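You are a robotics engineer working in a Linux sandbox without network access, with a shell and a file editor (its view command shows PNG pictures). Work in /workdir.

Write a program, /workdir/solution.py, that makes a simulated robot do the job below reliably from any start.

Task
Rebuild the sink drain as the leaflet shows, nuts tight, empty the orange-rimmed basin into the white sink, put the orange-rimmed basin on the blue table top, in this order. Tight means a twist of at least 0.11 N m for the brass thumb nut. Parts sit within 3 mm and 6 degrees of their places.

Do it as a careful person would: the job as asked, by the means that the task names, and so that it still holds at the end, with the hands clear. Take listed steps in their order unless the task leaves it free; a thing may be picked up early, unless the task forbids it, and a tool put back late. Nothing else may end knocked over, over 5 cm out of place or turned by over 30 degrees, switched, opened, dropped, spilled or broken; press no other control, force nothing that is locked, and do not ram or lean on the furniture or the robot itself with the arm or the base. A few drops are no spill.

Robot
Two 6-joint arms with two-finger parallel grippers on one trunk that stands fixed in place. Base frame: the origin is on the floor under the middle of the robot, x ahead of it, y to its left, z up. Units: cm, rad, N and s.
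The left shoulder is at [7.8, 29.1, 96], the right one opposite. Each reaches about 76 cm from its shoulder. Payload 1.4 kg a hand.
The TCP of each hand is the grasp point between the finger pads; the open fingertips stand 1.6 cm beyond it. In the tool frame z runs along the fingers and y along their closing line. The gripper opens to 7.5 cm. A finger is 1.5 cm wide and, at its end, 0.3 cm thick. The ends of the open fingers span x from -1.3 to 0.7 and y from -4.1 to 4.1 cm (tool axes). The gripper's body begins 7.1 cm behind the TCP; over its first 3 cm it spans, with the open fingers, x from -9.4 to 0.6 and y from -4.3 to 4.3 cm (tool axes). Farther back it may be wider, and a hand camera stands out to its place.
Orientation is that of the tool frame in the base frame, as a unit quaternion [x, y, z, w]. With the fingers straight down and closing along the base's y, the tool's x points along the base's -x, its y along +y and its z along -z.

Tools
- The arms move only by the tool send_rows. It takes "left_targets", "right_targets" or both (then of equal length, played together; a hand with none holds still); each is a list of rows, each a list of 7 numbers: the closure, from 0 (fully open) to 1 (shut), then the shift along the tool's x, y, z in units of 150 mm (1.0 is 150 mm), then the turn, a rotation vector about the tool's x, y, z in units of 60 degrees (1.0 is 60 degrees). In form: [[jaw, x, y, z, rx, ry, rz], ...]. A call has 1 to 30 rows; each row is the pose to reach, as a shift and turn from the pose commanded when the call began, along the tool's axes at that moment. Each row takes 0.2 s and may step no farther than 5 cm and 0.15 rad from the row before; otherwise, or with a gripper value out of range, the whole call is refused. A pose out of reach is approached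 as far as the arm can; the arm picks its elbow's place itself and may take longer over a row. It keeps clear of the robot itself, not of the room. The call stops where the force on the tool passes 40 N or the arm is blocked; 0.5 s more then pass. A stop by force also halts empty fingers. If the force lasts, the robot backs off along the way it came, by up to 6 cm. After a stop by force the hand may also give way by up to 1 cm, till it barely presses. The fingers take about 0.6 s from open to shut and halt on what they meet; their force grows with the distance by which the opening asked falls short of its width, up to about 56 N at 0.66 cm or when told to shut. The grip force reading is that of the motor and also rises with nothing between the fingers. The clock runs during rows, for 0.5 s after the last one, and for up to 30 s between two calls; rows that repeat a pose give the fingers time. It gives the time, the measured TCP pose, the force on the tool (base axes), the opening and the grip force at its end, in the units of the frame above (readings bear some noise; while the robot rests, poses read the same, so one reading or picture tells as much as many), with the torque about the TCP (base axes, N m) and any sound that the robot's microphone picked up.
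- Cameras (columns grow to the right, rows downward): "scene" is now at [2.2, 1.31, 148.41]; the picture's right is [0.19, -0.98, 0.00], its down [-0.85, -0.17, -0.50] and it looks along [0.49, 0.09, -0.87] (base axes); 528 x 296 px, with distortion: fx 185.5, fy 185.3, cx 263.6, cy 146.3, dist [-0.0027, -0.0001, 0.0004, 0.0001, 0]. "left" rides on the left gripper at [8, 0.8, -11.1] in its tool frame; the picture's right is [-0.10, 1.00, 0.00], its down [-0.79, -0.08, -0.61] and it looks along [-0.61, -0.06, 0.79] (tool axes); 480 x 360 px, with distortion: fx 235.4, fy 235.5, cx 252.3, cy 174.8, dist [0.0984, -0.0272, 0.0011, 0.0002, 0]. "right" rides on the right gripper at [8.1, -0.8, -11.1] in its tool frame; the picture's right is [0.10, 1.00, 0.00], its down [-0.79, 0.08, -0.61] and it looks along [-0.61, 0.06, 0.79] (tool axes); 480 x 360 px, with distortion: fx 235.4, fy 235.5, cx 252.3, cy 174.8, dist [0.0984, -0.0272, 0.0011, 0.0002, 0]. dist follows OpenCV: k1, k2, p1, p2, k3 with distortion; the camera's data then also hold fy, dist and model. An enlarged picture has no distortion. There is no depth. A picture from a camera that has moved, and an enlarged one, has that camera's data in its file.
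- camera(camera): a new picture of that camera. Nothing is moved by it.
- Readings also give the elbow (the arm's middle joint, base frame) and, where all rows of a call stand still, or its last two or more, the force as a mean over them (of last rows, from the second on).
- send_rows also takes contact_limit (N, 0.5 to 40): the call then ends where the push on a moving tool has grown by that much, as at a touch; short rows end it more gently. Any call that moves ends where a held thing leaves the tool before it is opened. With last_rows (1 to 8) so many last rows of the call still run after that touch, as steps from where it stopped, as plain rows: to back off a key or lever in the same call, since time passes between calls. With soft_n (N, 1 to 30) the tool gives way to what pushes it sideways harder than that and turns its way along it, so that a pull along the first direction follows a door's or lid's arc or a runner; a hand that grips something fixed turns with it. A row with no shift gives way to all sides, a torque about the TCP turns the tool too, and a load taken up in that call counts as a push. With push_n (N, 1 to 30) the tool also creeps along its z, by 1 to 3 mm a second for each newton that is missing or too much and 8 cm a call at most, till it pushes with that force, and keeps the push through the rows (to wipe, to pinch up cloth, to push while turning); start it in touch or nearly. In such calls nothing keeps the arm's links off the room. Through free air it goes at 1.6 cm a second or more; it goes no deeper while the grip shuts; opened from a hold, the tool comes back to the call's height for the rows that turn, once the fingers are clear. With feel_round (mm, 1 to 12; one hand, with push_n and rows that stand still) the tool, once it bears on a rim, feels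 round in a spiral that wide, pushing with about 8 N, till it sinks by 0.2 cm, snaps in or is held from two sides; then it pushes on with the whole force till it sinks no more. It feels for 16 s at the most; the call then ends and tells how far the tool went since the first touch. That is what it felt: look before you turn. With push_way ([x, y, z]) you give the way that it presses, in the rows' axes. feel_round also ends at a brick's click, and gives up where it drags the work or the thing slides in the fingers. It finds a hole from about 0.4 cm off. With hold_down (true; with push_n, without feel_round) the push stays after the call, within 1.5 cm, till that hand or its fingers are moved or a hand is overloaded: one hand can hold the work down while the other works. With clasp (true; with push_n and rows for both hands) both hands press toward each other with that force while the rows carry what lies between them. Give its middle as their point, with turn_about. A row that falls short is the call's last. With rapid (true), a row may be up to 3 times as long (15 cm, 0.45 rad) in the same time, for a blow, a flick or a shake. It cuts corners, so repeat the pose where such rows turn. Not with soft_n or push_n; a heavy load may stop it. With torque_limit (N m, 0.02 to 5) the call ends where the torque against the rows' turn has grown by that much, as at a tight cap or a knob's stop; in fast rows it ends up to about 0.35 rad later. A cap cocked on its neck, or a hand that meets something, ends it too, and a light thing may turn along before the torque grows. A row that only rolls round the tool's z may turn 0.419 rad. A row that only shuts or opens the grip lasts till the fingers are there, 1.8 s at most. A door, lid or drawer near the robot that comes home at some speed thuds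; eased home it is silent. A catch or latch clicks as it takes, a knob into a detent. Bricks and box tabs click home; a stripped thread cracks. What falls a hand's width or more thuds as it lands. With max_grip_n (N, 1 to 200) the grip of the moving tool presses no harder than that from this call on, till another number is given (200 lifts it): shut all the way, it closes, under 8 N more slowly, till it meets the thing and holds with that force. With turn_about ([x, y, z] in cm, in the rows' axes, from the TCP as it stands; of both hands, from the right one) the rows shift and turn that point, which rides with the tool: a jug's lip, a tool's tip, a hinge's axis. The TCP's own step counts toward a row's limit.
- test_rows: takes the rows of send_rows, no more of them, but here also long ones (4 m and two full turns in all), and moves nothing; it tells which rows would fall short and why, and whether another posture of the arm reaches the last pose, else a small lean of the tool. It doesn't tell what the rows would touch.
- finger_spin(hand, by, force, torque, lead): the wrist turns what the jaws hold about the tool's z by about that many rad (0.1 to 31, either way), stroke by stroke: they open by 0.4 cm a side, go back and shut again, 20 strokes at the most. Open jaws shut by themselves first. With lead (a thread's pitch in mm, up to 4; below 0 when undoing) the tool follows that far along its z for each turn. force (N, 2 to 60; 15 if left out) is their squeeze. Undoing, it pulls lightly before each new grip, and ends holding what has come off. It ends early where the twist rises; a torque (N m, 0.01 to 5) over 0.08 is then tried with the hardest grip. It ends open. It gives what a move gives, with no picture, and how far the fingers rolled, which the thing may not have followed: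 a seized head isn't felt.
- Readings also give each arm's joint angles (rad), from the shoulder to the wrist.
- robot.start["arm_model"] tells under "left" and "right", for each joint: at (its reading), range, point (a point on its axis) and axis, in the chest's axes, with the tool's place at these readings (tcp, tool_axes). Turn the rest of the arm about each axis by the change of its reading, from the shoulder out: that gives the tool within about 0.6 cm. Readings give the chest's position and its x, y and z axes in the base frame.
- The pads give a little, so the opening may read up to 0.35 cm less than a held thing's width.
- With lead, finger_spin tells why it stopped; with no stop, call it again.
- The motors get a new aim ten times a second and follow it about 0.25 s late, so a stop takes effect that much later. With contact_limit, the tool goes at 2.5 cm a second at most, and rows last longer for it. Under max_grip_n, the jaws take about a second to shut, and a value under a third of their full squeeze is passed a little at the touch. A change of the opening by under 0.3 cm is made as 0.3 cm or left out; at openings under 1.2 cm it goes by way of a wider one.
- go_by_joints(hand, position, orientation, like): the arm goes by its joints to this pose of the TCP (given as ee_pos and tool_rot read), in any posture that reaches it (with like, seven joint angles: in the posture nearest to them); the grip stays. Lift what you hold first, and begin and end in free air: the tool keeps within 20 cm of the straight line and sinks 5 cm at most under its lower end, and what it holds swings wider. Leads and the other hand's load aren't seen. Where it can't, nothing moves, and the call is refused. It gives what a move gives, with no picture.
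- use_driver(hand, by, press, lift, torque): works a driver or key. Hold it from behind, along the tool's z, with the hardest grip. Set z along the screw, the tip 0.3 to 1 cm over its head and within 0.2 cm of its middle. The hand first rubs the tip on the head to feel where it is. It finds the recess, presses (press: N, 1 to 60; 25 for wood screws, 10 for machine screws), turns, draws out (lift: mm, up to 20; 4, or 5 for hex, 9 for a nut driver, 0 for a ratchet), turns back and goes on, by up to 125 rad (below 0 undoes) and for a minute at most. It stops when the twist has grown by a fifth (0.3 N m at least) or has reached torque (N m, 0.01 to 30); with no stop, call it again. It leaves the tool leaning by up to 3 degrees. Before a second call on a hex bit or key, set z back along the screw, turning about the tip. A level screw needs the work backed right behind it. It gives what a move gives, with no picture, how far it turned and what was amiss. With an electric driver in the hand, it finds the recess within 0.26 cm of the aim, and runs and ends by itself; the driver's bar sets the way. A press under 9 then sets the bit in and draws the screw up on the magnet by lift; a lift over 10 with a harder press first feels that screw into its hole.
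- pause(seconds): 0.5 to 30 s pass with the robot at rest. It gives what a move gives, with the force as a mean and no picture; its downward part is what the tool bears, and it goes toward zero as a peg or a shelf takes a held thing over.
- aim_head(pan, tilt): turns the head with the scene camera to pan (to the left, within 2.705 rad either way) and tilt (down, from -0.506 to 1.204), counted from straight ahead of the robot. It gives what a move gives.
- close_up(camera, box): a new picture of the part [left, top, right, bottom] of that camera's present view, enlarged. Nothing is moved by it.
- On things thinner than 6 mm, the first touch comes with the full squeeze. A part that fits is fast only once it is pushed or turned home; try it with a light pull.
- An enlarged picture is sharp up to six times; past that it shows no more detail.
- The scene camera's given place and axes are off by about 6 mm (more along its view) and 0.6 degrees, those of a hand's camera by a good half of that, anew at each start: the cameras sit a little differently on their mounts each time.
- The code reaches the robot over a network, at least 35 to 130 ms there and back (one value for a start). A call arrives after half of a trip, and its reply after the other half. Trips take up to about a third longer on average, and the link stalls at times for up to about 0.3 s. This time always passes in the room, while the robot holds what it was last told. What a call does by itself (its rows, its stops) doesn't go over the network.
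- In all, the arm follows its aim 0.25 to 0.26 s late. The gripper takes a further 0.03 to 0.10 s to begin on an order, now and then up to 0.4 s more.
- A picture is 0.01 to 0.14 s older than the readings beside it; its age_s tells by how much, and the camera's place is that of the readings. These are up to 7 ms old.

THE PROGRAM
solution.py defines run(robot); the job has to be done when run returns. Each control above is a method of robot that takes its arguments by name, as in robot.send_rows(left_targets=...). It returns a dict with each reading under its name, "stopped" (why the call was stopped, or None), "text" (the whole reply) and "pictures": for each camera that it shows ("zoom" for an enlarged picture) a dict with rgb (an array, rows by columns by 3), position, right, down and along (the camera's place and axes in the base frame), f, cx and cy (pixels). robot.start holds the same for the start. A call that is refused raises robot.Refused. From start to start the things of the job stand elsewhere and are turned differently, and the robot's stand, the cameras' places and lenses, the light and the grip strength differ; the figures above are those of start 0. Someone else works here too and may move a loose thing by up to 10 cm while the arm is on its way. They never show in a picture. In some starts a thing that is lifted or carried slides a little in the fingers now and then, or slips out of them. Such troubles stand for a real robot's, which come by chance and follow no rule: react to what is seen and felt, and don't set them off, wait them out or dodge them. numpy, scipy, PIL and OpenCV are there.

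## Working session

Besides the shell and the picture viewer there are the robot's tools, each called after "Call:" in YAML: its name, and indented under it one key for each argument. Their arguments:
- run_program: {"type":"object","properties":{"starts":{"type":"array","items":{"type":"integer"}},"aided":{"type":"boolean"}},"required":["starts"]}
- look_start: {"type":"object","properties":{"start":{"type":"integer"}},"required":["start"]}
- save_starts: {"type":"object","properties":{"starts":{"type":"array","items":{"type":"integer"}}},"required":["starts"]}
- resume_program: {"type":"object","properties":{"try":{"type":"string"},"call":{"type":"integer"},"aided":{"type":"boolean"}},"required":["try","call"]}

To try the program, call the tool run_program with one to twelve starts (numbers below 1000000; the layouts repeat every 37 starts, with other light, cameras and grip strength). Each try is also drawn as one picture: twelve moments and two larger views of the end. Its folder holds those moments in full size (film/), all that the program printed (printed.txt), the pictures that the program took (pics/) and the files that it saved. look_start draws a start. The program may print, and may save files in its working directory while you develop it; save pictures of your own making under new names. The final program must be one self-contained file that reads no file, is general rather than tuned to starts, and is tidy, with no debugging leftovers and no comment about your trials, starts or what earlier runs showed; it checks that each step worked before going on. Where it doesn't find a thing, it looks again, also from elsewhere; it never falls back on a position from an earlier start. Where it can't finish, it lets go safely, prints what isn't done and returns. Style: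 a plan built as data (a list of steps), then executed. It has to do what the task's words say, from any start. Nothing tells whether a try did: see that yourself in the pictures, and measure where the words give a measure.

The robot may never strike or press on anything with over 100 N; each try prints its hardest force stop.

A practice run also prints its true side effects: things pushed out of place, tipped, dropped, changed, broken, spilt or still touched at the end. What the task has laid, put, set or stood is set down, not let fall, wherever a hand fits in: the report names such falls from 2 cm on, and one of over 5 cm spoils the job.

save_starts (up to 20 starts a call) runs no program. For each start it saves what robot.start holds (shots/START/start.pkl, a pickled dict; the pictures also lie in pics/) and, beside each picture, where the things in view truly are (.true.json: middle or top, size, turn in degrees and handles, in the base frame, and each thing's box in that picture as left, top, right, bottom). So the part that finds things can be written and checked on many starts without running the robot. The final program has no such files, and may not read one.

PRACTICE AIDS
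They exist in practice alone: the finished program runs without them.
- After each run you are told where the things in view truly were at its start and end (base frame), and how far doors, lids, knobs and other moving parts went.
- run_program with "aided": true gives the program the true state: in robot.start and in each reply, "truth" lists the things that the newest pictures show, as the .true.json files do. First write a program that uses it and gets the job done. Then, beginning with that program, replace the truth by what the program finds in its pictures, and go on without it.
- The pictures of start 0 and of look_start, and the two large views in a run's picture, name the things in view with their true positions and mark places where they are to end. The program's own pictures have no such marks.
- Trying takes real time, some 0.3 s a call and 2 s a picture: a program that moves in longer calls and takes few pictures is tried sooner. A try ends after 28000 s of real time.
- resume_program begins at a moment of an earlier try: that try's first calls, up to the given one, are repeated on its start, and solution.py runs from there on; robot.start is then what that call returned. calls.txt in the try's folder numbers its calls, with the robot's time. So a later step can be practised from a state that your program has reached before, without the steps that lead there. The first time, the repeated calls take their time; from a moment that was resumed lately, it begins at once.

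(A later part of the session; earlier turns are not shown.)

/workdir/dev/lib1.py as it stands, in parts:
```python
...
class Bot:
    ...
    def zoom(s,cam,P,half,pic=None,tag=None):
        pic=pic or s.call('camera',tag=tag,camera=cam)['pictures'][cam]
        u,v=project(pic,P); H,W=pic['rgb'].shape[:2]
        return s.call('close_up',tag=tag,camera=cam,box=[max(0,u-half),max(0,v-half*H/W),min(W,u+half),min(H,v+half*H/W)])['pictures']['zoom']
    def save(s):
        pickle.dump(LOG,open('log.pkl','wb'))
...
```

Call:
run_program:
  starts: [11,48,85,122,159,196,233,270]
  aided: true

```text
start 11: the program ran to its end; ended at 116 s after 62 calls; force stops 0; side effects: spilled 124 ml or g; something was spilt; picture: runs/038_start11/film.png
truly, at the start (base frame, cm): teal trap cup middle [32.4, 35.2, 76.0], turned -114.0 degrees; orange float ball middle [21.4, 16.0, 75.1], turned 162.0 degrees; black seal ring middle [50.1, 42.0, 74.4], turned -57.0 degrees; blue dip funnel middle [27.3, 15.7, 75.7], turned 178.0 degrees; yellow hair sieve middle [43.0, 12.0, 74.7], turned 175.0 degrees; cream drain grate middle [49.3, 21.6, 75.1], turned -87.0 degrees; brass thumb nut middle [23.1, 32.2, 74.7], turned 64.0 degrees; brass thumb nut middle [33.9, 19.5, 74.7], turned -109.0 degrees; orange-rimmed basin middle [52.9, -44.6, 79.8], turned 176.0 degrees; blue table top top [52.9, -10.0, 74.0], turned -90.0 degrees; grey ball rest middle [25.9, 23.0, 74.2], turned -90.0 degrees
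truly, at the end (base frame, cm): teal trap cup middle [32.4, 35.2, 76.0], turned -114.0 degrees; orange float ball middle [21.4, 16.0, 75.1], turned 162.0 degrees; black seal ring middle [50.1, 42.0, 74.4], turned -57.0 degrees; blue dip funnel middle [27.3, 15.7, 75.7], turned 178.0 degrees; yellow hair sieve middle [43.0, 12.0, 74.7], turned 175.0 degrees; cream drain grate middle [49.3, 21.6, 75.1], turned -87.0 degrees; brass thumb nut middle [23.1, 32.2, 74.7], turned 64.0 degrees; brass thumb nut middle [33.9, 19.5, 74.7], turned -109.0 degrees; orange-rimmed basin middle [52.6, -45.9, 79.8], turned 166.0 degrees; blue table top top [52.9, -10.0, 74.0], turned -90.0 degrees; grey ball rest middle [25.9, 23.0, 74.2], turned -90.0 degrees
[49 91s p17] {'d': 2.5, 'rate': 0.14, 'side': -8} [-142.  -90.] 10.00 3.41 (array([8., 2.]), 81.4, 38) (array([7.8, 0.3]), 71.6, 86)

start 48: the program ran to its end; ended at 118 s after 63 calls; force stops 0; side effects: spilled 8 ml or g; something was spilt; picture: runs/038_start48/film.png
truly, at the start (base frame, cm): teal trap cup middle [32.4, 35.2, 76.0], turned -114.0 degrees; orange float ball middle [21.4, 16.0, 75.1], turned 162.0 degrees; black seal ring middle [50.1, 42.0, 74.4], turned -57.0 degrees; blue dip funnel middle [27.3, 15.7, 75.7], turned 178.0 degrees; yellow hair sieve middle [43.0, 12.0, 74.7], turned 175.0 degrees; cream drain grate middle [49.3, 21.6, 75.1], turned -87.0 degrees; brass thumb nut middle [23.1, 32.2, 74.7], turned 64.0 degrees; brass thumb nut middle [33.9, 19.5, 74.7], turned -109.0 degrees; orange-rimmed basin middle [52.9, -44.6, 79.8], turned 176.0 degrees; blue table top top [52.9, -10.0, 74.0], turned -90.0 degrees; grey ball rest middle [25.9, 23.0, 74.2], turned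 -90.0 degrees
truly, at the end (base frame, cm): teal trap cup middle [32.4, 35.2, 76.0], turned -114.0 degrees; orange float ball middle [21.4, 16.0, 75.1], turned 162.0 degrees; black seal ring middle [50.1, 42.0, 74.4], turned -57.0 degrees; blue dip funnel middle [27.3, 15.7, 75.7], turned 178.0 degrees; yellow hair sieve middle [43.0, 12.0, 74.7], turned 175.0 degrees; cream drain grate middle [49.3, 21.6, 75.1], turned -87.0 degrees; brass thumb nut middle [23.1, 32.2, 74.7], turned 64.0 degrees; brass thumb nut middle [33.9, 19.5, 74.7], turned -109.0 degrees; orange-rimmed basin middle [52.6, -45.0, 79.8], turned 173.0 degrees; blue table top top [52.9, -10.0, 74.0], turned -90.0 degrees; grey ball rest middle [25.9, 23.0, 74.2], turned -90.0 degrees
[49 90s p17] {'d': 6.5, 'rate': 0.14} [-150.  -90.] 10.00 3.46 (array([0.4, 6.3]), 82.8, 38) (array([0.6, 0.4]), 72.0, 87)

start 85: the program ran to its end; ended at 123 s after 64 calls; force stops 0; side effects: spilled 7 ml or g; picture: runs/038_start85/film.png
truly, at the start (base frame, cm): teal trap cup middle [32.4, 35.2, 76.0], turned -114.0 degrees; orange float ball middle [21.4, 16.0, 75.1], turned 162.0 degrees; black seal ring middle [50.1, 42.0, 74.4], turned -57.0 degrees; blue dip funnel middle [27.3, 15.7, 75.7], turned 178.0 degrees; yellow hair sieve middle [43.0, 12.0, 74.7], turned 175.0 degrees; cream drain grate middle [49.3, 21.6, 75.1], turned -87.0 degrees; brass thumb nut middle [23.1, 32.2, 74.7], turned 64.0 degrees; brass thumb nut middle [33.9, 19.5, 74.7], turned -109.0 degrees; orange-rimmed basin middle [52.9, -44.6, 79.8], turned 176.0 degrees; blue table top top [52.9, -10.0, 74.0], turned -90.0 degrees; grey ball rest middle [25.9, 23.0, 74.2], turned -90.0 degrees
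truly, at the end (base frame, cm): teal trap cup middle [32.4, 35.2, 76.0], turned -114.0 degrees; orange float ball middle [21.4, 16.0, 75.1], turned 162.0 degrees; black seal ring middle [50.1, 42.0, 74.4], turned -57.0 degrees; blue dip funnel middle [27.3, 15.7, 75.7], turned 178.0 degrees; yellow hair sieve middle [43.0, 12.0, 74.7], turned 175.0 degrees; cream drain grate middle [49.3, 21.6, 75.1], turned -87.0 degrees; brass thumb nut middle [23.1, 32.2, 74.7], turned 64.0 degrees; brass thumb nut middle [33.9, 19.5, 74.7], turned -109.0 degrees; orange-rimmed basin middle [53.2, -45.9, 79.8], turned 172.0 degrees; blue table top top [52.9, -10.0, 74.0], turned -90.0 degrees; grey ball rest middle [25.9, 23.0, 74.2], turned -90.0 degrees
[50 95s p17] {'d': 2.5, 'rate': 0.07} [-150.  -90.] 10.00 3.82 (array([0. , 2.6]), 81.6, 38) (array([0.2, 0.7]), 72.2, 86)

start 122: the program ran to its end; ended at 122 s after 63 calls; force stops 0; side effects: spilled 15 ml or g; something was spilt; picture: runs/038_start122/film.png
truly, at the start (base frame, cm): teal trap cup middle [32.4, 35.2, 76.0], turned -114.0 degrees; orange float ball middle [21.4, 16.0, 75.1], turned 162.0 degrees; black seal ring middle [50.1, 42.0, 74.4], turned -57.0 degrees; blue dip funnel middle [27.3, 15.7, 75.7], turned 178.0 degrees; yellow hair sieve middle [43.0, 12.0, 74.7], turned 175.0 degrees; cream drain grate middle [49.3, 21.6, 75.1], turned -87.0 degrees; brass thumb nut middle [23.1, 32.2, 74.7], turned 64.0 degrees; brass thumb nut middle [33.9, 19.5, 74.7], turned -109.0 degrees; orange-rimmed basin middle [52.9, -44.6, 79.8], turned 176.0 degrees; blue table top top [52.9, -10.0, 74.0], turned -90.0 degrees; grey ball rest middle [25.9, 23.0, 74.2], turned -90.0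 degrees
truly, at the end (base frame, cm): teal trap cup middle [32.4, 35.2, 76.0], turned -114.0 degrees; orange float ball middle [21.4, 16.0, 75.1], turned 162.0 degrees; black seal ring middle [50.1, 42.0, 74.4], turned -57.0 degrees; blue dip funnel middle [27.3, 15.7, 75.7], turned 178.0 degrees; yellow hair sieve middle [43.0, 12.0, 74.7], turned 175.0 degrees; cream drain grate middle [49.3, 21.6, 75.1], turned -87.0 degrees; brass thumb nut middle [23.1, 32.2, 74.7], turned 64.0 degrees; brass thumb nut middle [33.9, 19.5, 74.7], turned -109.0 degrees; orange-rimmed basin middle [52.4, -44.9, 79.8], turned 172.0 degrees; blue table top top [52.9, -10.0, 74.0], turned -90.0 degrees; grey ball rest middle [25.9, 23.0, 74.2], turned -90.0 degrees
[50 96s p17] {'d': 2.5, 'rate': 0.045, 'fast': 1.15} [-142.  -90.] 10.00 3.45 (array([1.7, 3. ]), 81.5, 38) (array([0., 1.]), 71.7, 88)

start 159: the program ran to its end; ended at 123 s after 80 calls; force stops 0; side effects: spilled 14 ml or g; something was spilt; picture: runs/038_start159/film.png
truly, at the start (base frame, cm): teal trap cup middle [32.4, 35.2, 76.0], turned -114.0 degrees; orange float ball middle [21.4, 16.0, 75.1], turned 162.0 degrees; black seal ring middle [50.1, 42.0, 74.4], turned -57.0 degrees; blue dip funnel middle [27.3, 15.8, 75.7], turned 178.0 degrees; yellow hair sieve middle [43.0, 12.1, 74.7], turned 175.0 degrees; cream drain grate middle [49.3, 21.6, 75.1], turned -87.0 degrees; brass thumb nut middle [23.1, 32.2, 74.7], turned 64.0 degrees; brass thumb nut middle [33.9, 19.5, 74.7], turned -109.0 degrees; orange-rimmed basin middle [52.9, -44.6, 79.8], turned 176.0 degrees; blue table top top [52.9, -10.0, 74.0], turned -90.0 degrees; grey ball rest middle [25.9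, 23.0, 74.2], turned -90.0 degrees
truly, at the end (base frame, cm): teal trap cup middle [32.4, 35.2, 76.0], turned -114.0 degrees; orange float ball middle [21.4, 16.0, 75.1], turned 162.0 degrees; black seal ring middle [50.1, 42.0, 74.4], turned -57.0 degrees; blue dip funnel middle [27.3, 15.8, 75.7], turned 178.0 degrees; yellow hair sieve middle [43.0, 12.1, 74.7], turned 175.0 degrees; cream drain grate middle [49.3, 21.6, 75.1], turned -87.0 degrees; brass thumb nut middle [23.1, 32.2, 74.7], turned 64.0 degrees; brass thumb nut middle [33.9, 19.5, 74.7], turned -109.0 degrees; orange-rimmed basin middle [52.5, -45.4, 79.8], turned 171.0 degrees; blue table top top [52.9, -10.0, 74.0], turned -90.0 degrees; grey ball rest middle [25.9, 23.0, 74.2], turned -90.0 degrees
[66 95s p26] {'d': 2.5, 'step': 0.1} [-150.  -90.] 10.00 3.38 (array([0.1, 2.2]), 81.6, 39) (array([0.4, 0.3]), 72.1, 87)

start 196: the program ran to its end; ended at 119 s after 64 calls; force stops 0; side effects: spilled 12 ml or g; something was spilt; picture: runs/038_start196/film.png
truly, at the start (base frame, cm): teal trap cup middle [32.4, 35.2, 76.0], turned -114.0 degrees; orange float ball middle [21.4, 16.0, 75.1], turned 162.0 degrees; black seal ring middle [50.1, 42.0, 74.4], turned -57.0 degrees; blue dip funnel middle [27.3, 15.8, 75.7], turned 178.0 degrees; yellow hair sieve middle [43.0, 12.1, 74.7], turned 175.0 degrees; cream drain grate middle [49.3, 21.6, 75.1], turned -87.0 degrees; brass thumb nut middle [23.1, 32.2, 74.7], turned 64.0 degrees; brass thumb nut middle [33.9, 19.5, 74.7], turned -109.0 degrees; orange-rimmed basin middle [52.9, -44.6, 79.8], turned 176.0 degrees; blue table top top [52.9, -10.0, 74.0], turned -90.0 degrees; grey ball rest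 middle [25.9, 23.0, 74.2], turned -90.0 degrees
truly, at the end (base frame, cm): teal trap cup middle [32.4, 35.2, 76.0], turned -114.0 degrees; orange float ball middle [21.4, 16.0, 75.1], turned 162.0 degrees; black seal ring middle [50.1, 42.0, 74.4], turned -57.0 degrees; blue dip funnel middle [27.3, 15.8, 75.7], turned 178.0 degrees; yellow hair sieve middle [43.0, 12.1, 74.7], turned 175.0 degrees; cream drain grate middle [49.3, 21.6, 75.1], turned -87.0 degrees; brass thumb nut middle [23.1, 32.2, 74.7], turned 64.0 degrees; brass thumb nut middle [33.9, 19.5, 74.7], turned -109.0 degrees; orange-rimmed basin middle [52.6, -45.8, 79.8], turned 171.0 degrees; blue table top top [52.9, -10.0, 74.0], turned -90.0 degrees; grey ball rest middle [25.9, 23.0, 74.2], turned -90.0 degrees
[50 92s p17] {'d': 2.5, 'rate': 0.1, 'high': 8} [-150.  -90.] 10.00 3.56 (array([-0.1,  2.3]), 90.3, 36) (array([ 0.1, -0.4]), 80.1, 84)

start 233: the program ran to its end; ended at 242 s after 67 calls; force stops 0; side effects: spilled 7 ml or g; picture: runs/038_start233/film.png
truly, at the start (base frame, cm): teal trap cup middle [32.4, 35.2, 76.0], turned -114.0 degrees; orange float ball middle [21.4, 16.0, 75.1], turned 162.0 degrees; black seal ring middle [50.1, 42.0, 74.4], turned -57.0 degrees; blue dip funnel middle [27.3, 15.7, 75.7], turned 178.0 degrees; yellow hair sieve middle [43.0, 12.0, 74.7], turned 175.0 degrees; cream drain grate middle [49.3, 21.6, 75.1], turned -87.0 degrees; brass thumb nut middle [23.1, 32.2, 74.7], turned 64.0 degrees; brass thumb nut middle [33.9, 19.5, 74.7], turned -109.0 degrees; orange-rimmed basin middle [52.9, -44.6, 79.8], turned 176.0 degrees; blue table top top [52.9, -10.0, 74.0], turned -90.0 degrees; grey ball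 rest middle [25.9, 23.0, 74.2], turned -90.0 degrees
truly, at the end (base frame, cm): teal trap cup middle [32.4, 35.2, 76.0], turned -114.0 degrees; orange float ball middle [21.4, 16.0, 75.1], turned 162.0 degrees; black seal ring middle [50.1, 42.0, 74.4], turned -57.0 degrees; blue dip funnel middle [27.3, 15.7, 75.7], turned 178.0 degrees; yellow hair sieve middle [43.0, 12.0, 74.7], turned 175.0 degrees; cream drain grate middle [49.3, 21.6, 75.1], turned -87.0 degrees; brass thumb nut middle [23.1, 32.2, 74.7], turned 64.0 degrees; brass thumb nut middle [33.9, 19.5, 74.7], turned -109.0 degrees; orange-rimmed basin middle [53.5, -45.3, 79.8], turned 173.0 degrees; blue table top top [52.9, -10.0, 74.0], turned -90.0 degrees; grey ball rest middle [25.9, 23.0, 74.2], turned -90.0 degrees
[50 94s p17] {'d': 2.5, 'rate': 0.1, 'wait': 4} [-142.  -90.] 10.00 3.75 (array([2.4, 3.4]), 81.1, 39) (array([0.8, 1.5]), 71.8, 89)

start 270: the program ran to its end; ended at 91 s after 50 calls; force stops 0; side effects: utility basin tipped; spilled 7 ml or g; utility basin is still touched; picture: runs/038_start270/film.png
truly, at the start (base frame, cm): teal trap cup middle [32.4, 35.2, 76.0], turned -114.0 degrees; orange float ball middle [21.4, 16.0, 75.1], turned 162.0 degrees; black seal ring middle [50.1, 42.0, 74.4], turned -57.0 degrees; blue dip funnel middle [27.3, 15.7, 75.7], turned 178.0 degrees; yellow hair sieve middle [43.0, 12.0, 74.7], turned 175.0 degrees; cream drain grate middle [49.3, 21.6, 75.1], turned -87.0 degrees; brass thumb nut middle [23.1, 32.2, 74.7], turned 64.0 degrees; brass thumb nut middle [33.9, 19.5, 74.7], turned -109.0 degrees; orange-rimmed basin middle [52.9, -44.6, 79.8], turned 176.0 degrees; blue table top top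 [52.9, -10.0, 74.0], turned -90.0 degrees; grey ball rest middle [25.9, 23.0, 74.2], turned -90.0 degrees
truly, at the end (base frame, cm): teal trap cup middle [32.4, 35.2, 76.0], turned -114.0 degrees; orange float ball middle [21.4, 16.0, 75.1], turned 162.0 degrees; black seal ring middle [50.1, 42.0, 74.4], turned -57.0 degrees; blue dip funnel middle [27.3, 15.7, 75.7], turned 178.0 degrees; yellow hair sieve middle [43.0, 12.0, 74.7], turned 175.0 degrees; cream drain grate middle [49.3, 21.6, 75.1], turned -87.0 degrees; brass thumb nut middle [23.1, 32.2, 74.7], turned 64.0 degrees; brass thumb nut middle [33.9, 19.5, 74.7], turned -109.0 degrees; orange-rimmed basin middle [42.3, -3.3, 85.6], turned 179.0 degrees; blue table top top [52.9, -10.0, 74.0], turned -90.0 degrees; grey ball rest middle [25.9, 23.0, 74.2], turned -90.0 degrees
[50 91s p17] {'d': 2.5, 'rate': 0.1, 'stop': 1} [-142.  -90.] 10.00 3.60 (array([1.5, 2.7]), 81.8, 39) (array([0.4, 0.5]), 71.9, 88)
```

```bash
cd /workdir; cat > dev/pud.py <<'E'
import sys, glob
from PIL import Image, ImageDraw, ImageOps
ds=[d for a in sys.argv[1:] for d in sorted(glob.glob('/workdir/runs/%s*'%a), key=lambda d:int(d.split('start')[1]))]
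W=Image.new('RGB',(1600,400*((len(ds)+3)//4)))
for k,d in enumerate(ds):
    a=Image.open(sorted(glob.glob(d+'/pics/*zoom.png'))[-1]).convert('RGB'); w,h=a.size
    m=int(min(w,h)*.5); c=a.crop((w//2-m,h//2-m,w//2+m,h//2+m)).resize((400,400),Image.LANCZOS)
    c=ImageOps.autocontrast(c,cutoff=2).point(lambda v:int(255*(v/255)**2)); ImageDraw.Draw(c).text((5,5),d.split('/')[-1],fill='red'); W.paste(c,(k%4*400,k//4*400))
W.save('/workdir/m.png')
E
python3 dev/pud.py 038
```

```text
(no output)
```

View /workdir/m.png

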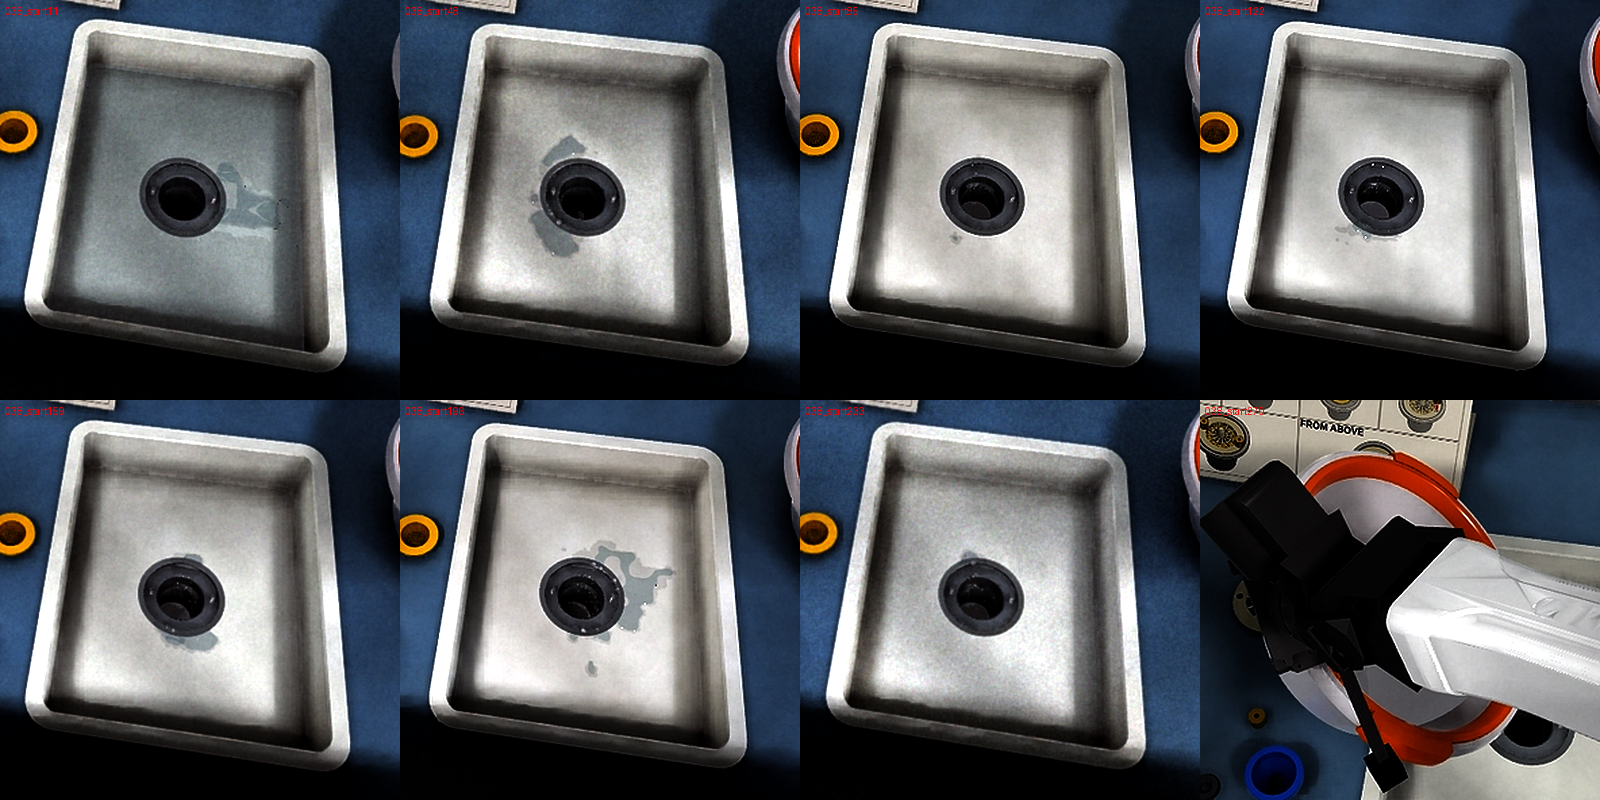

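```bash
cd /workdir/dev
cat src/e_parts.py
```

```text
# ------------------------------------------------------------------ choosing grips

LEANS = np.r_[-0.35, -0.25, -0.15, np.arange(-0.05, 0.71, 0.05)]
TURNS = np.arange(-1.6, 1.61, 0.2)      # of the hand's heading, from the line of the arm
NEVER = 1000.0


def strain(site, hand, kind, pose, foot):
    """How awkward it is to have the hand at this pose on a part; NEVER if it cannot be there."""
    room = hand.room(pose)
    if room > 0.02:
        room = min(room, hand.room(pose.shifted(UP * (PARTS[kind].height + 2.5))))
    if room <= 0.02:
        return NEVER
    clear = site.clearance(pose, max(PARTS[kind].free_gap, PARTS[kind].grip_gap), but=foot)
    if clear < -0.1:
        return NEVER
    sight = foot + np.linspace(0.15, 0.8, 8)[:, None] * (pose(hand.mount.p) - foot)
    turned = wrap(heading_of(pose) - hand.bearing(foot))
    return float(1.5 * ramp(room, 0.25, 0.02) ** 2 + 2.0 * ramp(clear, 2.0, -0.1) ** 2 + 0.15 * turned ** 2
                 + 0.6 * ramp(site.off_parts(sight, but=foot), 1.5, -0.5))


def holding(held, foot, heading):
    """The hand's pose that has a held part upright at a place."""
    R = swing(FINGERS_DOWN @ held.axis, UP) @ FINGERS_DOWN
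    R = rot_z(heading - heading_of(Pose(R=R))) @ R
    return Pose(foot - R @ held.p, R)


def headings_at(hand, kind, held, foot, keyed):
    """The headings that a part may be set down with; the grate's holes must meet the studs."""
    if not (keyed and kind == "grate"):
        return hand.bearing(foot) + TURNS
    turned = wrap(np.pi / 2 - (holding(held, foot, 0.0) @ held).yaw - hand.bearing(foot), np.pi)
    return hand.bearing(foot) + np.array([turned, turned - np.copysign(np.pi, turned)])


def way_in(site, hand, kind, held, target):
    """The best way to put a part in as it is held: its strain, the heading, and the height to let go at."""
    part, best = PARTS[kind], (NEVER, 0.0, 0.0)
    gap = part.grip_gap - 0.45 if part.hollow else 2.4
    level = holding(held, target, hand.bearing(target))
    drop = next((d for d in np.arange(0.1, part.drop + 0.01, 0.1)
                 if site.bore_clearance(level.shifted(UP * (part.seat + d)), gap)[0] > -0.05), None)
    if drop is None:
        return best
    drop = max(drop, 3.0) if kind == "ball" else drop
    for heading in headings_at(hand, kind, held, target, True):
        pose = holding(held, target + UP * (part.seat + drop), heading)
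        cost = strain(site, hand, kind, pose, target) + 0.3 * drop
        if cost < best[0] and hand.room(pose.shifted(UP * (3.5 - part.seat - drop))) > 0.02:
            cost += 0.0 if kind == "nut" else 1.5 * ramp(site.bore_clearance(pose, gap)[1], 0.6, -0.2)
            best = min(best, (cost, heading, part.seat + drop))
    return best


def ball_holds(held):
    """A ball is the same at any lean of the fingers."""
    centre = held(BALL_RADIUS * UP)
    return [Pose(centre, hand_axes(0.0, lean).T) @ Pose(-BALL_RADIUS * UP) for lean in LEANS[4:]]


def best_grip(site, hand, kind, place, target=None):
    """The best grip on a part, with which it can be put in if a target is given: its strain, heading and lean."""
    best = (NEVER, 0.0, 0.0)
    for lean in sorted(LEANS, key=lambda lean: abs(lean - 0.35)):
        awkward, onward = 4.0 * (lean - 0.35) ** 2, None
        for heading in hand.bearing(place.p) + TURNS:
            pose = place.with_yaw(0.0) @ grip_pose(kind, heading, lean)
            cost = awkward + strain(site, hand, kind, pose, place.p)
            if cost < best[0] and target is not None and kind != "ball":
                if onward is None or kind == "grate":
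                    onward = way_in(site, hand, kind, pose.inverse() @ place, target)[0]
                cost += onward
            best = min(best, (cost, heading, lean))
    return best


def best_hand(site, kind, place, target=None):
    """The hand that grips a part best, and that grip; None if neither can."""
    grips = [(best_grip(site, hand, kind, place, target), hand) for hand in site.hands.values()]
    grip, hand = min(grips, key=lambda choice: choice[0][0])
    return (hand, grip) if grip[0] < NEVER else None


# ------------------------------------------------------------------ taking a part

def sight_part(hand, kind, place, spread):
    """The pose of a part that stands near a place, from the hand's camera; None if it is not there."""
    part = PARTS[kind]
    view = hand.look(drum(place.p, part.radius + 0.5 + 3 * spread, part.height))
    guess = place
    if spread > 0.5:
        places = grid(place.p[:2] - 10, place.p[:2] + 10, place.p[2], 0.2)
        foot, score = best_patch(places, patch_scores(view, kind, places) * (level_distance(places, place.p) < 3.5))
        guess = Pose(foot, place.R) if score > 0.4 else place
    found = fit(view, kind, guess, min(spread, 0.5), 0.03)
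    if not found.good():
        return None
    if kind != "grate":
        return found.pose
    holes = find_holes(view, found.pose)
    return None if holes is None else found.pose.with_yaw(holes)


def sight_held(hand, view):
    """Bring up to date how the part sits in the hand.  True if the picture shows it."""
    still, slid = (fit(view, hand.load, view.tool @ hand.held, spread, 1e-3 if hand.load == "ball" else tilt)
                   for spread, tilt in ((0.08, 0.012), (0.5, 0.15)))
    found = slid if slid.support > still.support + 0.15 else still
    if found.good(0.4):
        holes = find_holes(view, found.pose, found.pose.yaw) if hand.load == "grate" else None
        hand.held = view.tool.inverse() @ (found.pose if holes is None else found.pose.with_yaw(holes))
    return found.good(0.4)


def across(hand, point):
    """The direction in which the arm's first joint moves a point."""
    return rot_z(hand.bearing(point))[:, 1]


def come_over(site, kind, index, target):
    """Choose a hand and a grip, and bring that hand over a loose part.  Gives them and the part's pose."""
    part, place = PARTS[kind], Pose(site.loose[index][1])
    for _ in range(3):
        choice = best_hand(site, kind, place, target) or best_hand(site, kind, place)
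        if choice is None:
            raise Trouble("no hand can grip the %s" % kind)
        hand, (_, heading, lean) = choice
        hand.ask_gap(part.free_gap)
        pose = place.with_yaw(0.0) @ grip_pose(kind, heading, lean)
        site.travel(hand, site.raised(hand, pose.shifted(across(hand, place.p)), place.p[2] + part.height + 3.2))
        seen = sight_part(hand, kind, place, 1.0)
        if seen is None:
            raise Trouble("the %s is not where it was seen" % kind)
        site.loose[index] = (kind, seen.p)
        pose = seen.with_yaw(0.0) @ grip_pose(kind, heading, lean)
        cost = strain(site, hand, kind, pose, seen.p)
        if kind == "grate" and abs(wrap(seen.yaw - place.yaw, np.pi)) > 0.1 or cost >= NEVER:
            place = Pose(seen.p, rot_z(seen.yaw))
            continue
        return hand, heading, lean, seen
    raise Trouble("no grip on the %s was found" % kind)


def take(site, kind, index, target):
    """Grip a loose part and lift it.  Gives the hand that has it."""
    part = PARTS[kind]
    hand, heading, lean, place = come_over(site, kind, index, target)

    def grip():
        level = Pose(place.p) if place.tilt < 0.08 else place.with_yaw(0.0)
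        return level @ grip_pose(kind, heading, lean)

    top = part.height - part.ends
    for height, slant in ((2.2, 0.6), (1.4, 0.35), (0.8, 0.15), (0.3, 0.0)):
        hand.creep(grip().shifted(UP * (top + height) + slant * across(hand, place.p)))
        if height == 0.8:
            place = sight_part(hand, kind, place, 0.3)
            if place is None:
                raise Trouble("the %s is not where it was seen" % kind)
    for height in np.linspace(top + 0.3, 0.0, int(top / 0.8) + 2)[1:]:
        miss = hand.creep(grip().shifted(UP * height), gain=(0.5, 0.5, 0.3))
    if miss[2] < -0.4:
        raise Trouble("the fingers did not get down to the %s" % kind)
    hand.load, hand.held = kind, hand.pose().inverse() @ place
    hand.held.p[1] = -0.5 * part.height * hand.held.axis[1]
    hand.set_gap(part.grip_gap, max_grip_n=200)
    if not hand.holds():
        raise Trouble("the fingers missed the %s" % kind)
    del site.loose[index]
    hand.move(hand.goal.shifted(UP * 1.5), 4.0, rest=1)
    if not hand.holds():
        raise Trouble("the %s slipped out of the fingers" % kind)
    sight_held(hand, hand.look(drum(place.p + 1.5 * UP, part.radius + 1.2, part.height)))
    return hand


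def let_go(site, hand, height):
    """Free the part and draw the fingers up to a height."""
    kind, hand.load = hand.load, None
    if kind == "ball":
        hand.set_gap(2.45)
    if kind is not None:
        hand.set_gap(1.2 if kind == "ball" and hand.goal(TIP)[2] < FLOOR_Z else PARTS[kind].free_gap)
    site.rise(hand, height)


def set_aside(site, hand, target=None):
    """Stand the held part on the sink's floor, where it can be gripped anew for putting it in."""
    kind, part = hand.load, PARTS[hand.load]
    choices = []
    for angle in np.radians([180, 150, 210, 120, 240, 90, 270, 65]):
        foot = site.drain + (FLANGE_RADIUS + 1.6 + part.radius) * rot_z(angle)[:, 0]
        body = drum(foot, part.radius, part.height)
        if min(site.off_furniture(body), site.off_parts(body) - 1.5) > 1.0:
            cost, heading = min((strain(site, hand, kind, holding(hand.held, foot, h), foot), h)
                                for h in headings_at(hand, kind, hand.held, foot, False))
            if cost < NEVER:
                yaw = (holding(hand.held, foot, heading) @ hand.held).yaw
                onward = best_hand(site, kind, Pose(foot, rot_z(yaw)), target) if target is not None else None
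                choices.append((cost + (20.0 if onward is None else onward[1][0]), heading, foot))
    if not choices:
        raise Trouble("there is no place to set the %s down" % kind)
    _, heading, foot = min(choices, key=lambda choice: choice[0])
    site.travel(hand, holding(hand.held, foot + 2.2 * UP + 0.6 * across(hand, foot), heading))
    sight_held(hand, hand.look(drum(foot + 2.2 * UP, part.radius + 1.8, part.height)))
    for height, slant, gain in ((1.4, 0.3, 0.5), (0.7, 0.1, 0.5), (0.25, 0.0, 0.3), (-0.15, 0.0, 0.0)):
        hand.creep(holding(hand.held, foot + height * UP + slant * across(hand, foot), heading), hand.held.p, gain)
    let_go(site, hand, FLOOR_Z + part.height + 3.0)
    site.loose.append((kind, foot))


# ------------------------------------------------------------------ putting a part in

def sight_drain(site, hand, view, drain):
    """Where the drain is for this picture, the arm's small errors being different in each posture."""
    solids = [] if hand.load is None else [
        drum_solid(view.tool @ hand.held, PARTS[hand.load].radius + 0.1, PARTS[hand.load].height * (hand.load != "grate") + 0.4)]
    found = fit(view, "flange", Pose(drain), 0.3, 0.01, lambda points: ~hidden_by(solids, view.camera.p, points))
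    return found.pose.p if found.good(0.5, 0.3) and norm(found.pose.p - site.drain) < 1.2 else drain


def feel_in(hand, pose_at, height):
    """Circle with a light push, wider and wider, till the part sinks below the height it is caught at."""
    for radius in (0.25, 0.4, 0.55, 0.7):
        hand.follow([pose_at(height - 0.45).shifted(radius * out) for out in circle(1.0, n=10)[list(range(10)) + [0]]], 3.0)
        if not hand.holds():
            break
        if hand.pose()(hand.held.p)[2] < pose_at(height)(hand.held.p)[2] - 0.3:
            return True
    return False


def lower_in(site, hand, offset, heading, last):
    """Bring the held part over its place and down to a height.  Gives the drain's place as last seen."""
    kind, part, drain = hand.load, PARTS[hand.load], site.drain

    def pose_at(height, slant=0.0):
        turned = min(headings_at(hand, kind, hand.held, drain, True), key=lambda h: abs(h - heading))
        foot = drain + offset + height * UP + slant * across(hand, drain)
        return holding(hand.held, foot, turned if kind == "grate" else heading)

    start, seen = max(part.entry, STUD_TOP - 0.6), False
    site.travel(hand, pose_at(start + 3.0, 1.0))
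    for height, slant in ((2.3, 0.75), (1.7, 0.55), (1.2, 0.35), (0.8, 0.18), (0.45, 0.0)):
        hand.creep(pose_at(start + height, slant), hand.held.p)
        if height in (1.7, 0.8):
            view = hand.look(np.vstack([drum(drain, 6.0, 0.0), drum(drain + offset + UP * (start + height), part.radius, part.height)]))
            seen |= sight_held(hand, view)
            drain = sight_drain(site, hand, view, drain)
    if not seen:
        raise Trouble("the %s is not seen in the fingers" % kind)
    height, felt = start + 0.45, 0
    while height > last + 0.01:
        height = max(last, height - (0.5 if height > part.entry + 0.1 else 1.0))
        miss = hand.creep(pose_at(height), hand.held.p, (0.5, 0.5, 0.0))
        if not hand.holds():
            raise Trouble("the %s slipped out of the fingers" % kind)
        if miss[2] < -0.45:
            felt, caught = felt + 1, height - miss[2]
            if caught < last + 0.6 and kind != "nut":
                break
            if felt > 2 or not feel_in(hand, pose_at, caught):
                site.rise(hand, hand.goal(TIP)[2] + start + 2.0 - height)
                raise Trouble("the %s does not go in" % kind)
            height = caught - 0.3
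    return drain


def in_sight(drain, eye, points):
    """Which points the drain's steps do not hide."""
    seen = np.ones(len(points), bool)
    for radius, z in BORE:
        share = (drain[2] + z - points[:, 2:]) / (eye[2] - points[:, 2:])
        seen &= (share[:, 0] <= 0) | (level_distance(points + share * (eye - points), drain) < radius - 0.05)
    return seen


def is_seated(site, hand, kind, offset):
    """Whether the hand's camera shows a part at its place in the drain."""
    part = PARTS[kind]
    view = hand.look(drum(site.drain, 6.0, 1.5))
    drain = sight_drain(site, hand, view, site.drain)
    seat = drain + offset + part.seat * UP
    if kind == "ball":
        points = seat + np.vstack([circle(r, z, 12) for r, z in ((0.3, 2.1), (0.6, 1.9), (0.6, 1.2))])
        seen = in_sight(drain, view.camera.p, points)
        return seen.any() and looks_like(kind, view.colours(view.pixels(points[seen]))).mean() > 0.4
    found = fit(view, kind, Pose(seat), 0.2, 0.04, lambda points: in_sight(drain, view.camera.p, points))
    return (found.good(0.5, 0.15) and found.pose.tilt < 0.09 and level_distance(found.pose.p, seat) < 0.5
            and abs(found.pose.p[2] - seat[2]) < 0.4)


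def fetch(site, kind, target):
    """Find a part and take it.  Gives the hand that has it."""
    site.survey()
    if not any(other == kind for other, _ in site.loose):
        site.search(kind)
    choices = [(level_distance(foot, site.drain), k) for k, (other, foot) in enumerate(site.loose) if other == kind]
    if not choices:
        raise Trouble("the %s was not found" % kind)
    return take(site, kind, min(choices)[1], target)


def put_in(site, kind, stud=None):
    """Fetch a part and seat it in the drain, a nut on one of the studs."""
    offset = np.zeros(3) if stud is None else STUDS[stud]
    target, tries, failures = site.drain + offset, 0, []
    while len(failures) < 7:
        try:
            hand = next((one for one in site.hands.values() if one.holds()), None)
            if hand is None:
                hand, tries = fetch(site, kind, target), 0
            holds = ball_holds(hand.held) if kind == "ball" else [hand.held]
            (cost, heading, last), held = min(((way_in(site, hand, kind, h, target), h) for h in holds), key=lambda w: w[0])
            tries += 1
            if cost >= NEVER or tries > 2:
                set_aside(site, hand, target)
                raise Trouble("the %s needs another grip" % kind)
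            hand.held = held
            lower_in(site, hand, offset, heading, last)
            let_go(site, hand, FLOOR_Z + (11.0 if kind == "ball" else 6.0))
            if not is_seated(site, hand, kind, offset):
                raise Trouble("the %s is not seated" % kind)
            site.fitted.append(kind)
            return
        except Trouble as trouble:
            failures.append(trouble)
            for one in site.hands.values():
                if not one.holds():
                    let_go(site, one, one.goal(TIP)[2] + 2.0 * (one.goal(TIP)[2] < 82))
    raise failures[-1]


# ------------------------------------------------------------------ tightening a nut

PITCH = 0.08
NUT_GRIP = 26.0         # N; the fingers then slip on the nut long before its thread can strip
NUT_TORQUE = 0.16       # N m


def on_nut(foot, heading, lean):
    return grip_pose("nut", heading, lean).shifted(foot)


def best_stroke(site, foot):
    """The hand, lean and headings of the widest clockwise stroke about a stud."""
    best = (0.0,)
    for hand in site.hands.values():
        for lean in (0.3, 0.22, 0.38, 0.14, 0.46):
            run = []
            for heading in hand.bearing(foot) + np.arange(1.4, -1.41, -0.1):
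                pose = on_nut(foot, heading, lean)
                free = hand.room(pose) > 0.08 and site.clearance(pose, 3.2) > 1.2
                run = run + [heading] if free else []
                merit = 0.1 * len(run) - 2 * abs(lean - 0.3) + 0.3 * (hand.name == "left")
                if len(run) > 5 and merit > best[0]:
                    best = (merit, hand, lean, run)
    if len(best) == 1:
        raise Trouble("no hand can turn the nut")
    return best[1:]


def tighten(site, stud):
    """Run a nut down its stud, stroke by stroke, till it twice resists the given torque."""
    part, drain = PARTS["nut"], site.drain
    hand, lean, headings = best_stroke(site, drain + STUDS[stud] - 0.3 * UP)
    middle, turned, stops = len(headings) // 2, 0.0, 0

    def pose_at(heading, height=0.0, slant=0.0):
        sunk = min(0.5, PITCH * turned / (2 * np.pi))
        return on_nut(drain + STUDS[stud] + UP * (part.seat - sunk + height) + slant * across(hand, drain), heading, lean)

    hand.ask_gap(part.free_gap)
    site.travel(hand, pose_at(headings[middle], 3.4, 0.8))
    for height, slant in ((2.5, 0.5), (1.8, 0.25), (1.2, 0.1), (0.6, 0.0), (0.0, 0.0)):
        hand.creep(pose_at(headings[middle], height, slant))
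        if height == 1.8:
            drain = sight_drain(site, hand, hand.look(drum(drain, 6.0, 1.5)), drain)
    while stops < 2:
        if turned > 2 * np.pi * 12:
            raise Trouble("the nut does not get tight")
        hand.ask_gap(part.free_gap)
        back = [h for h in headings if h > heading_of(hand.goal)][::-1]
        hand.follow([hand.goal] + [pose_at(h) for h in back or headings[:1]], 12.0)
        hand.creep(pose_at(headings[0]))
        hand.ask_gap(0.0)
        whole = hand.follow([pose_at(h) for h in headings], 12.0, max_grip_n=NUT_GRIP, torque_limit=NUT_TORQUE)
        if not 1.3 < hand.gap < 2.0:
            raise Trouble("the nut is not between the fingers")
        turned += headings[0] - heading_of(hand.pose())
        stops = 0 if whole else stops + 1
    hand.set_gap(part.free_gap, max_grip_n=200)
    site.rise(hand, FLOOR_Z + 6.0)
```

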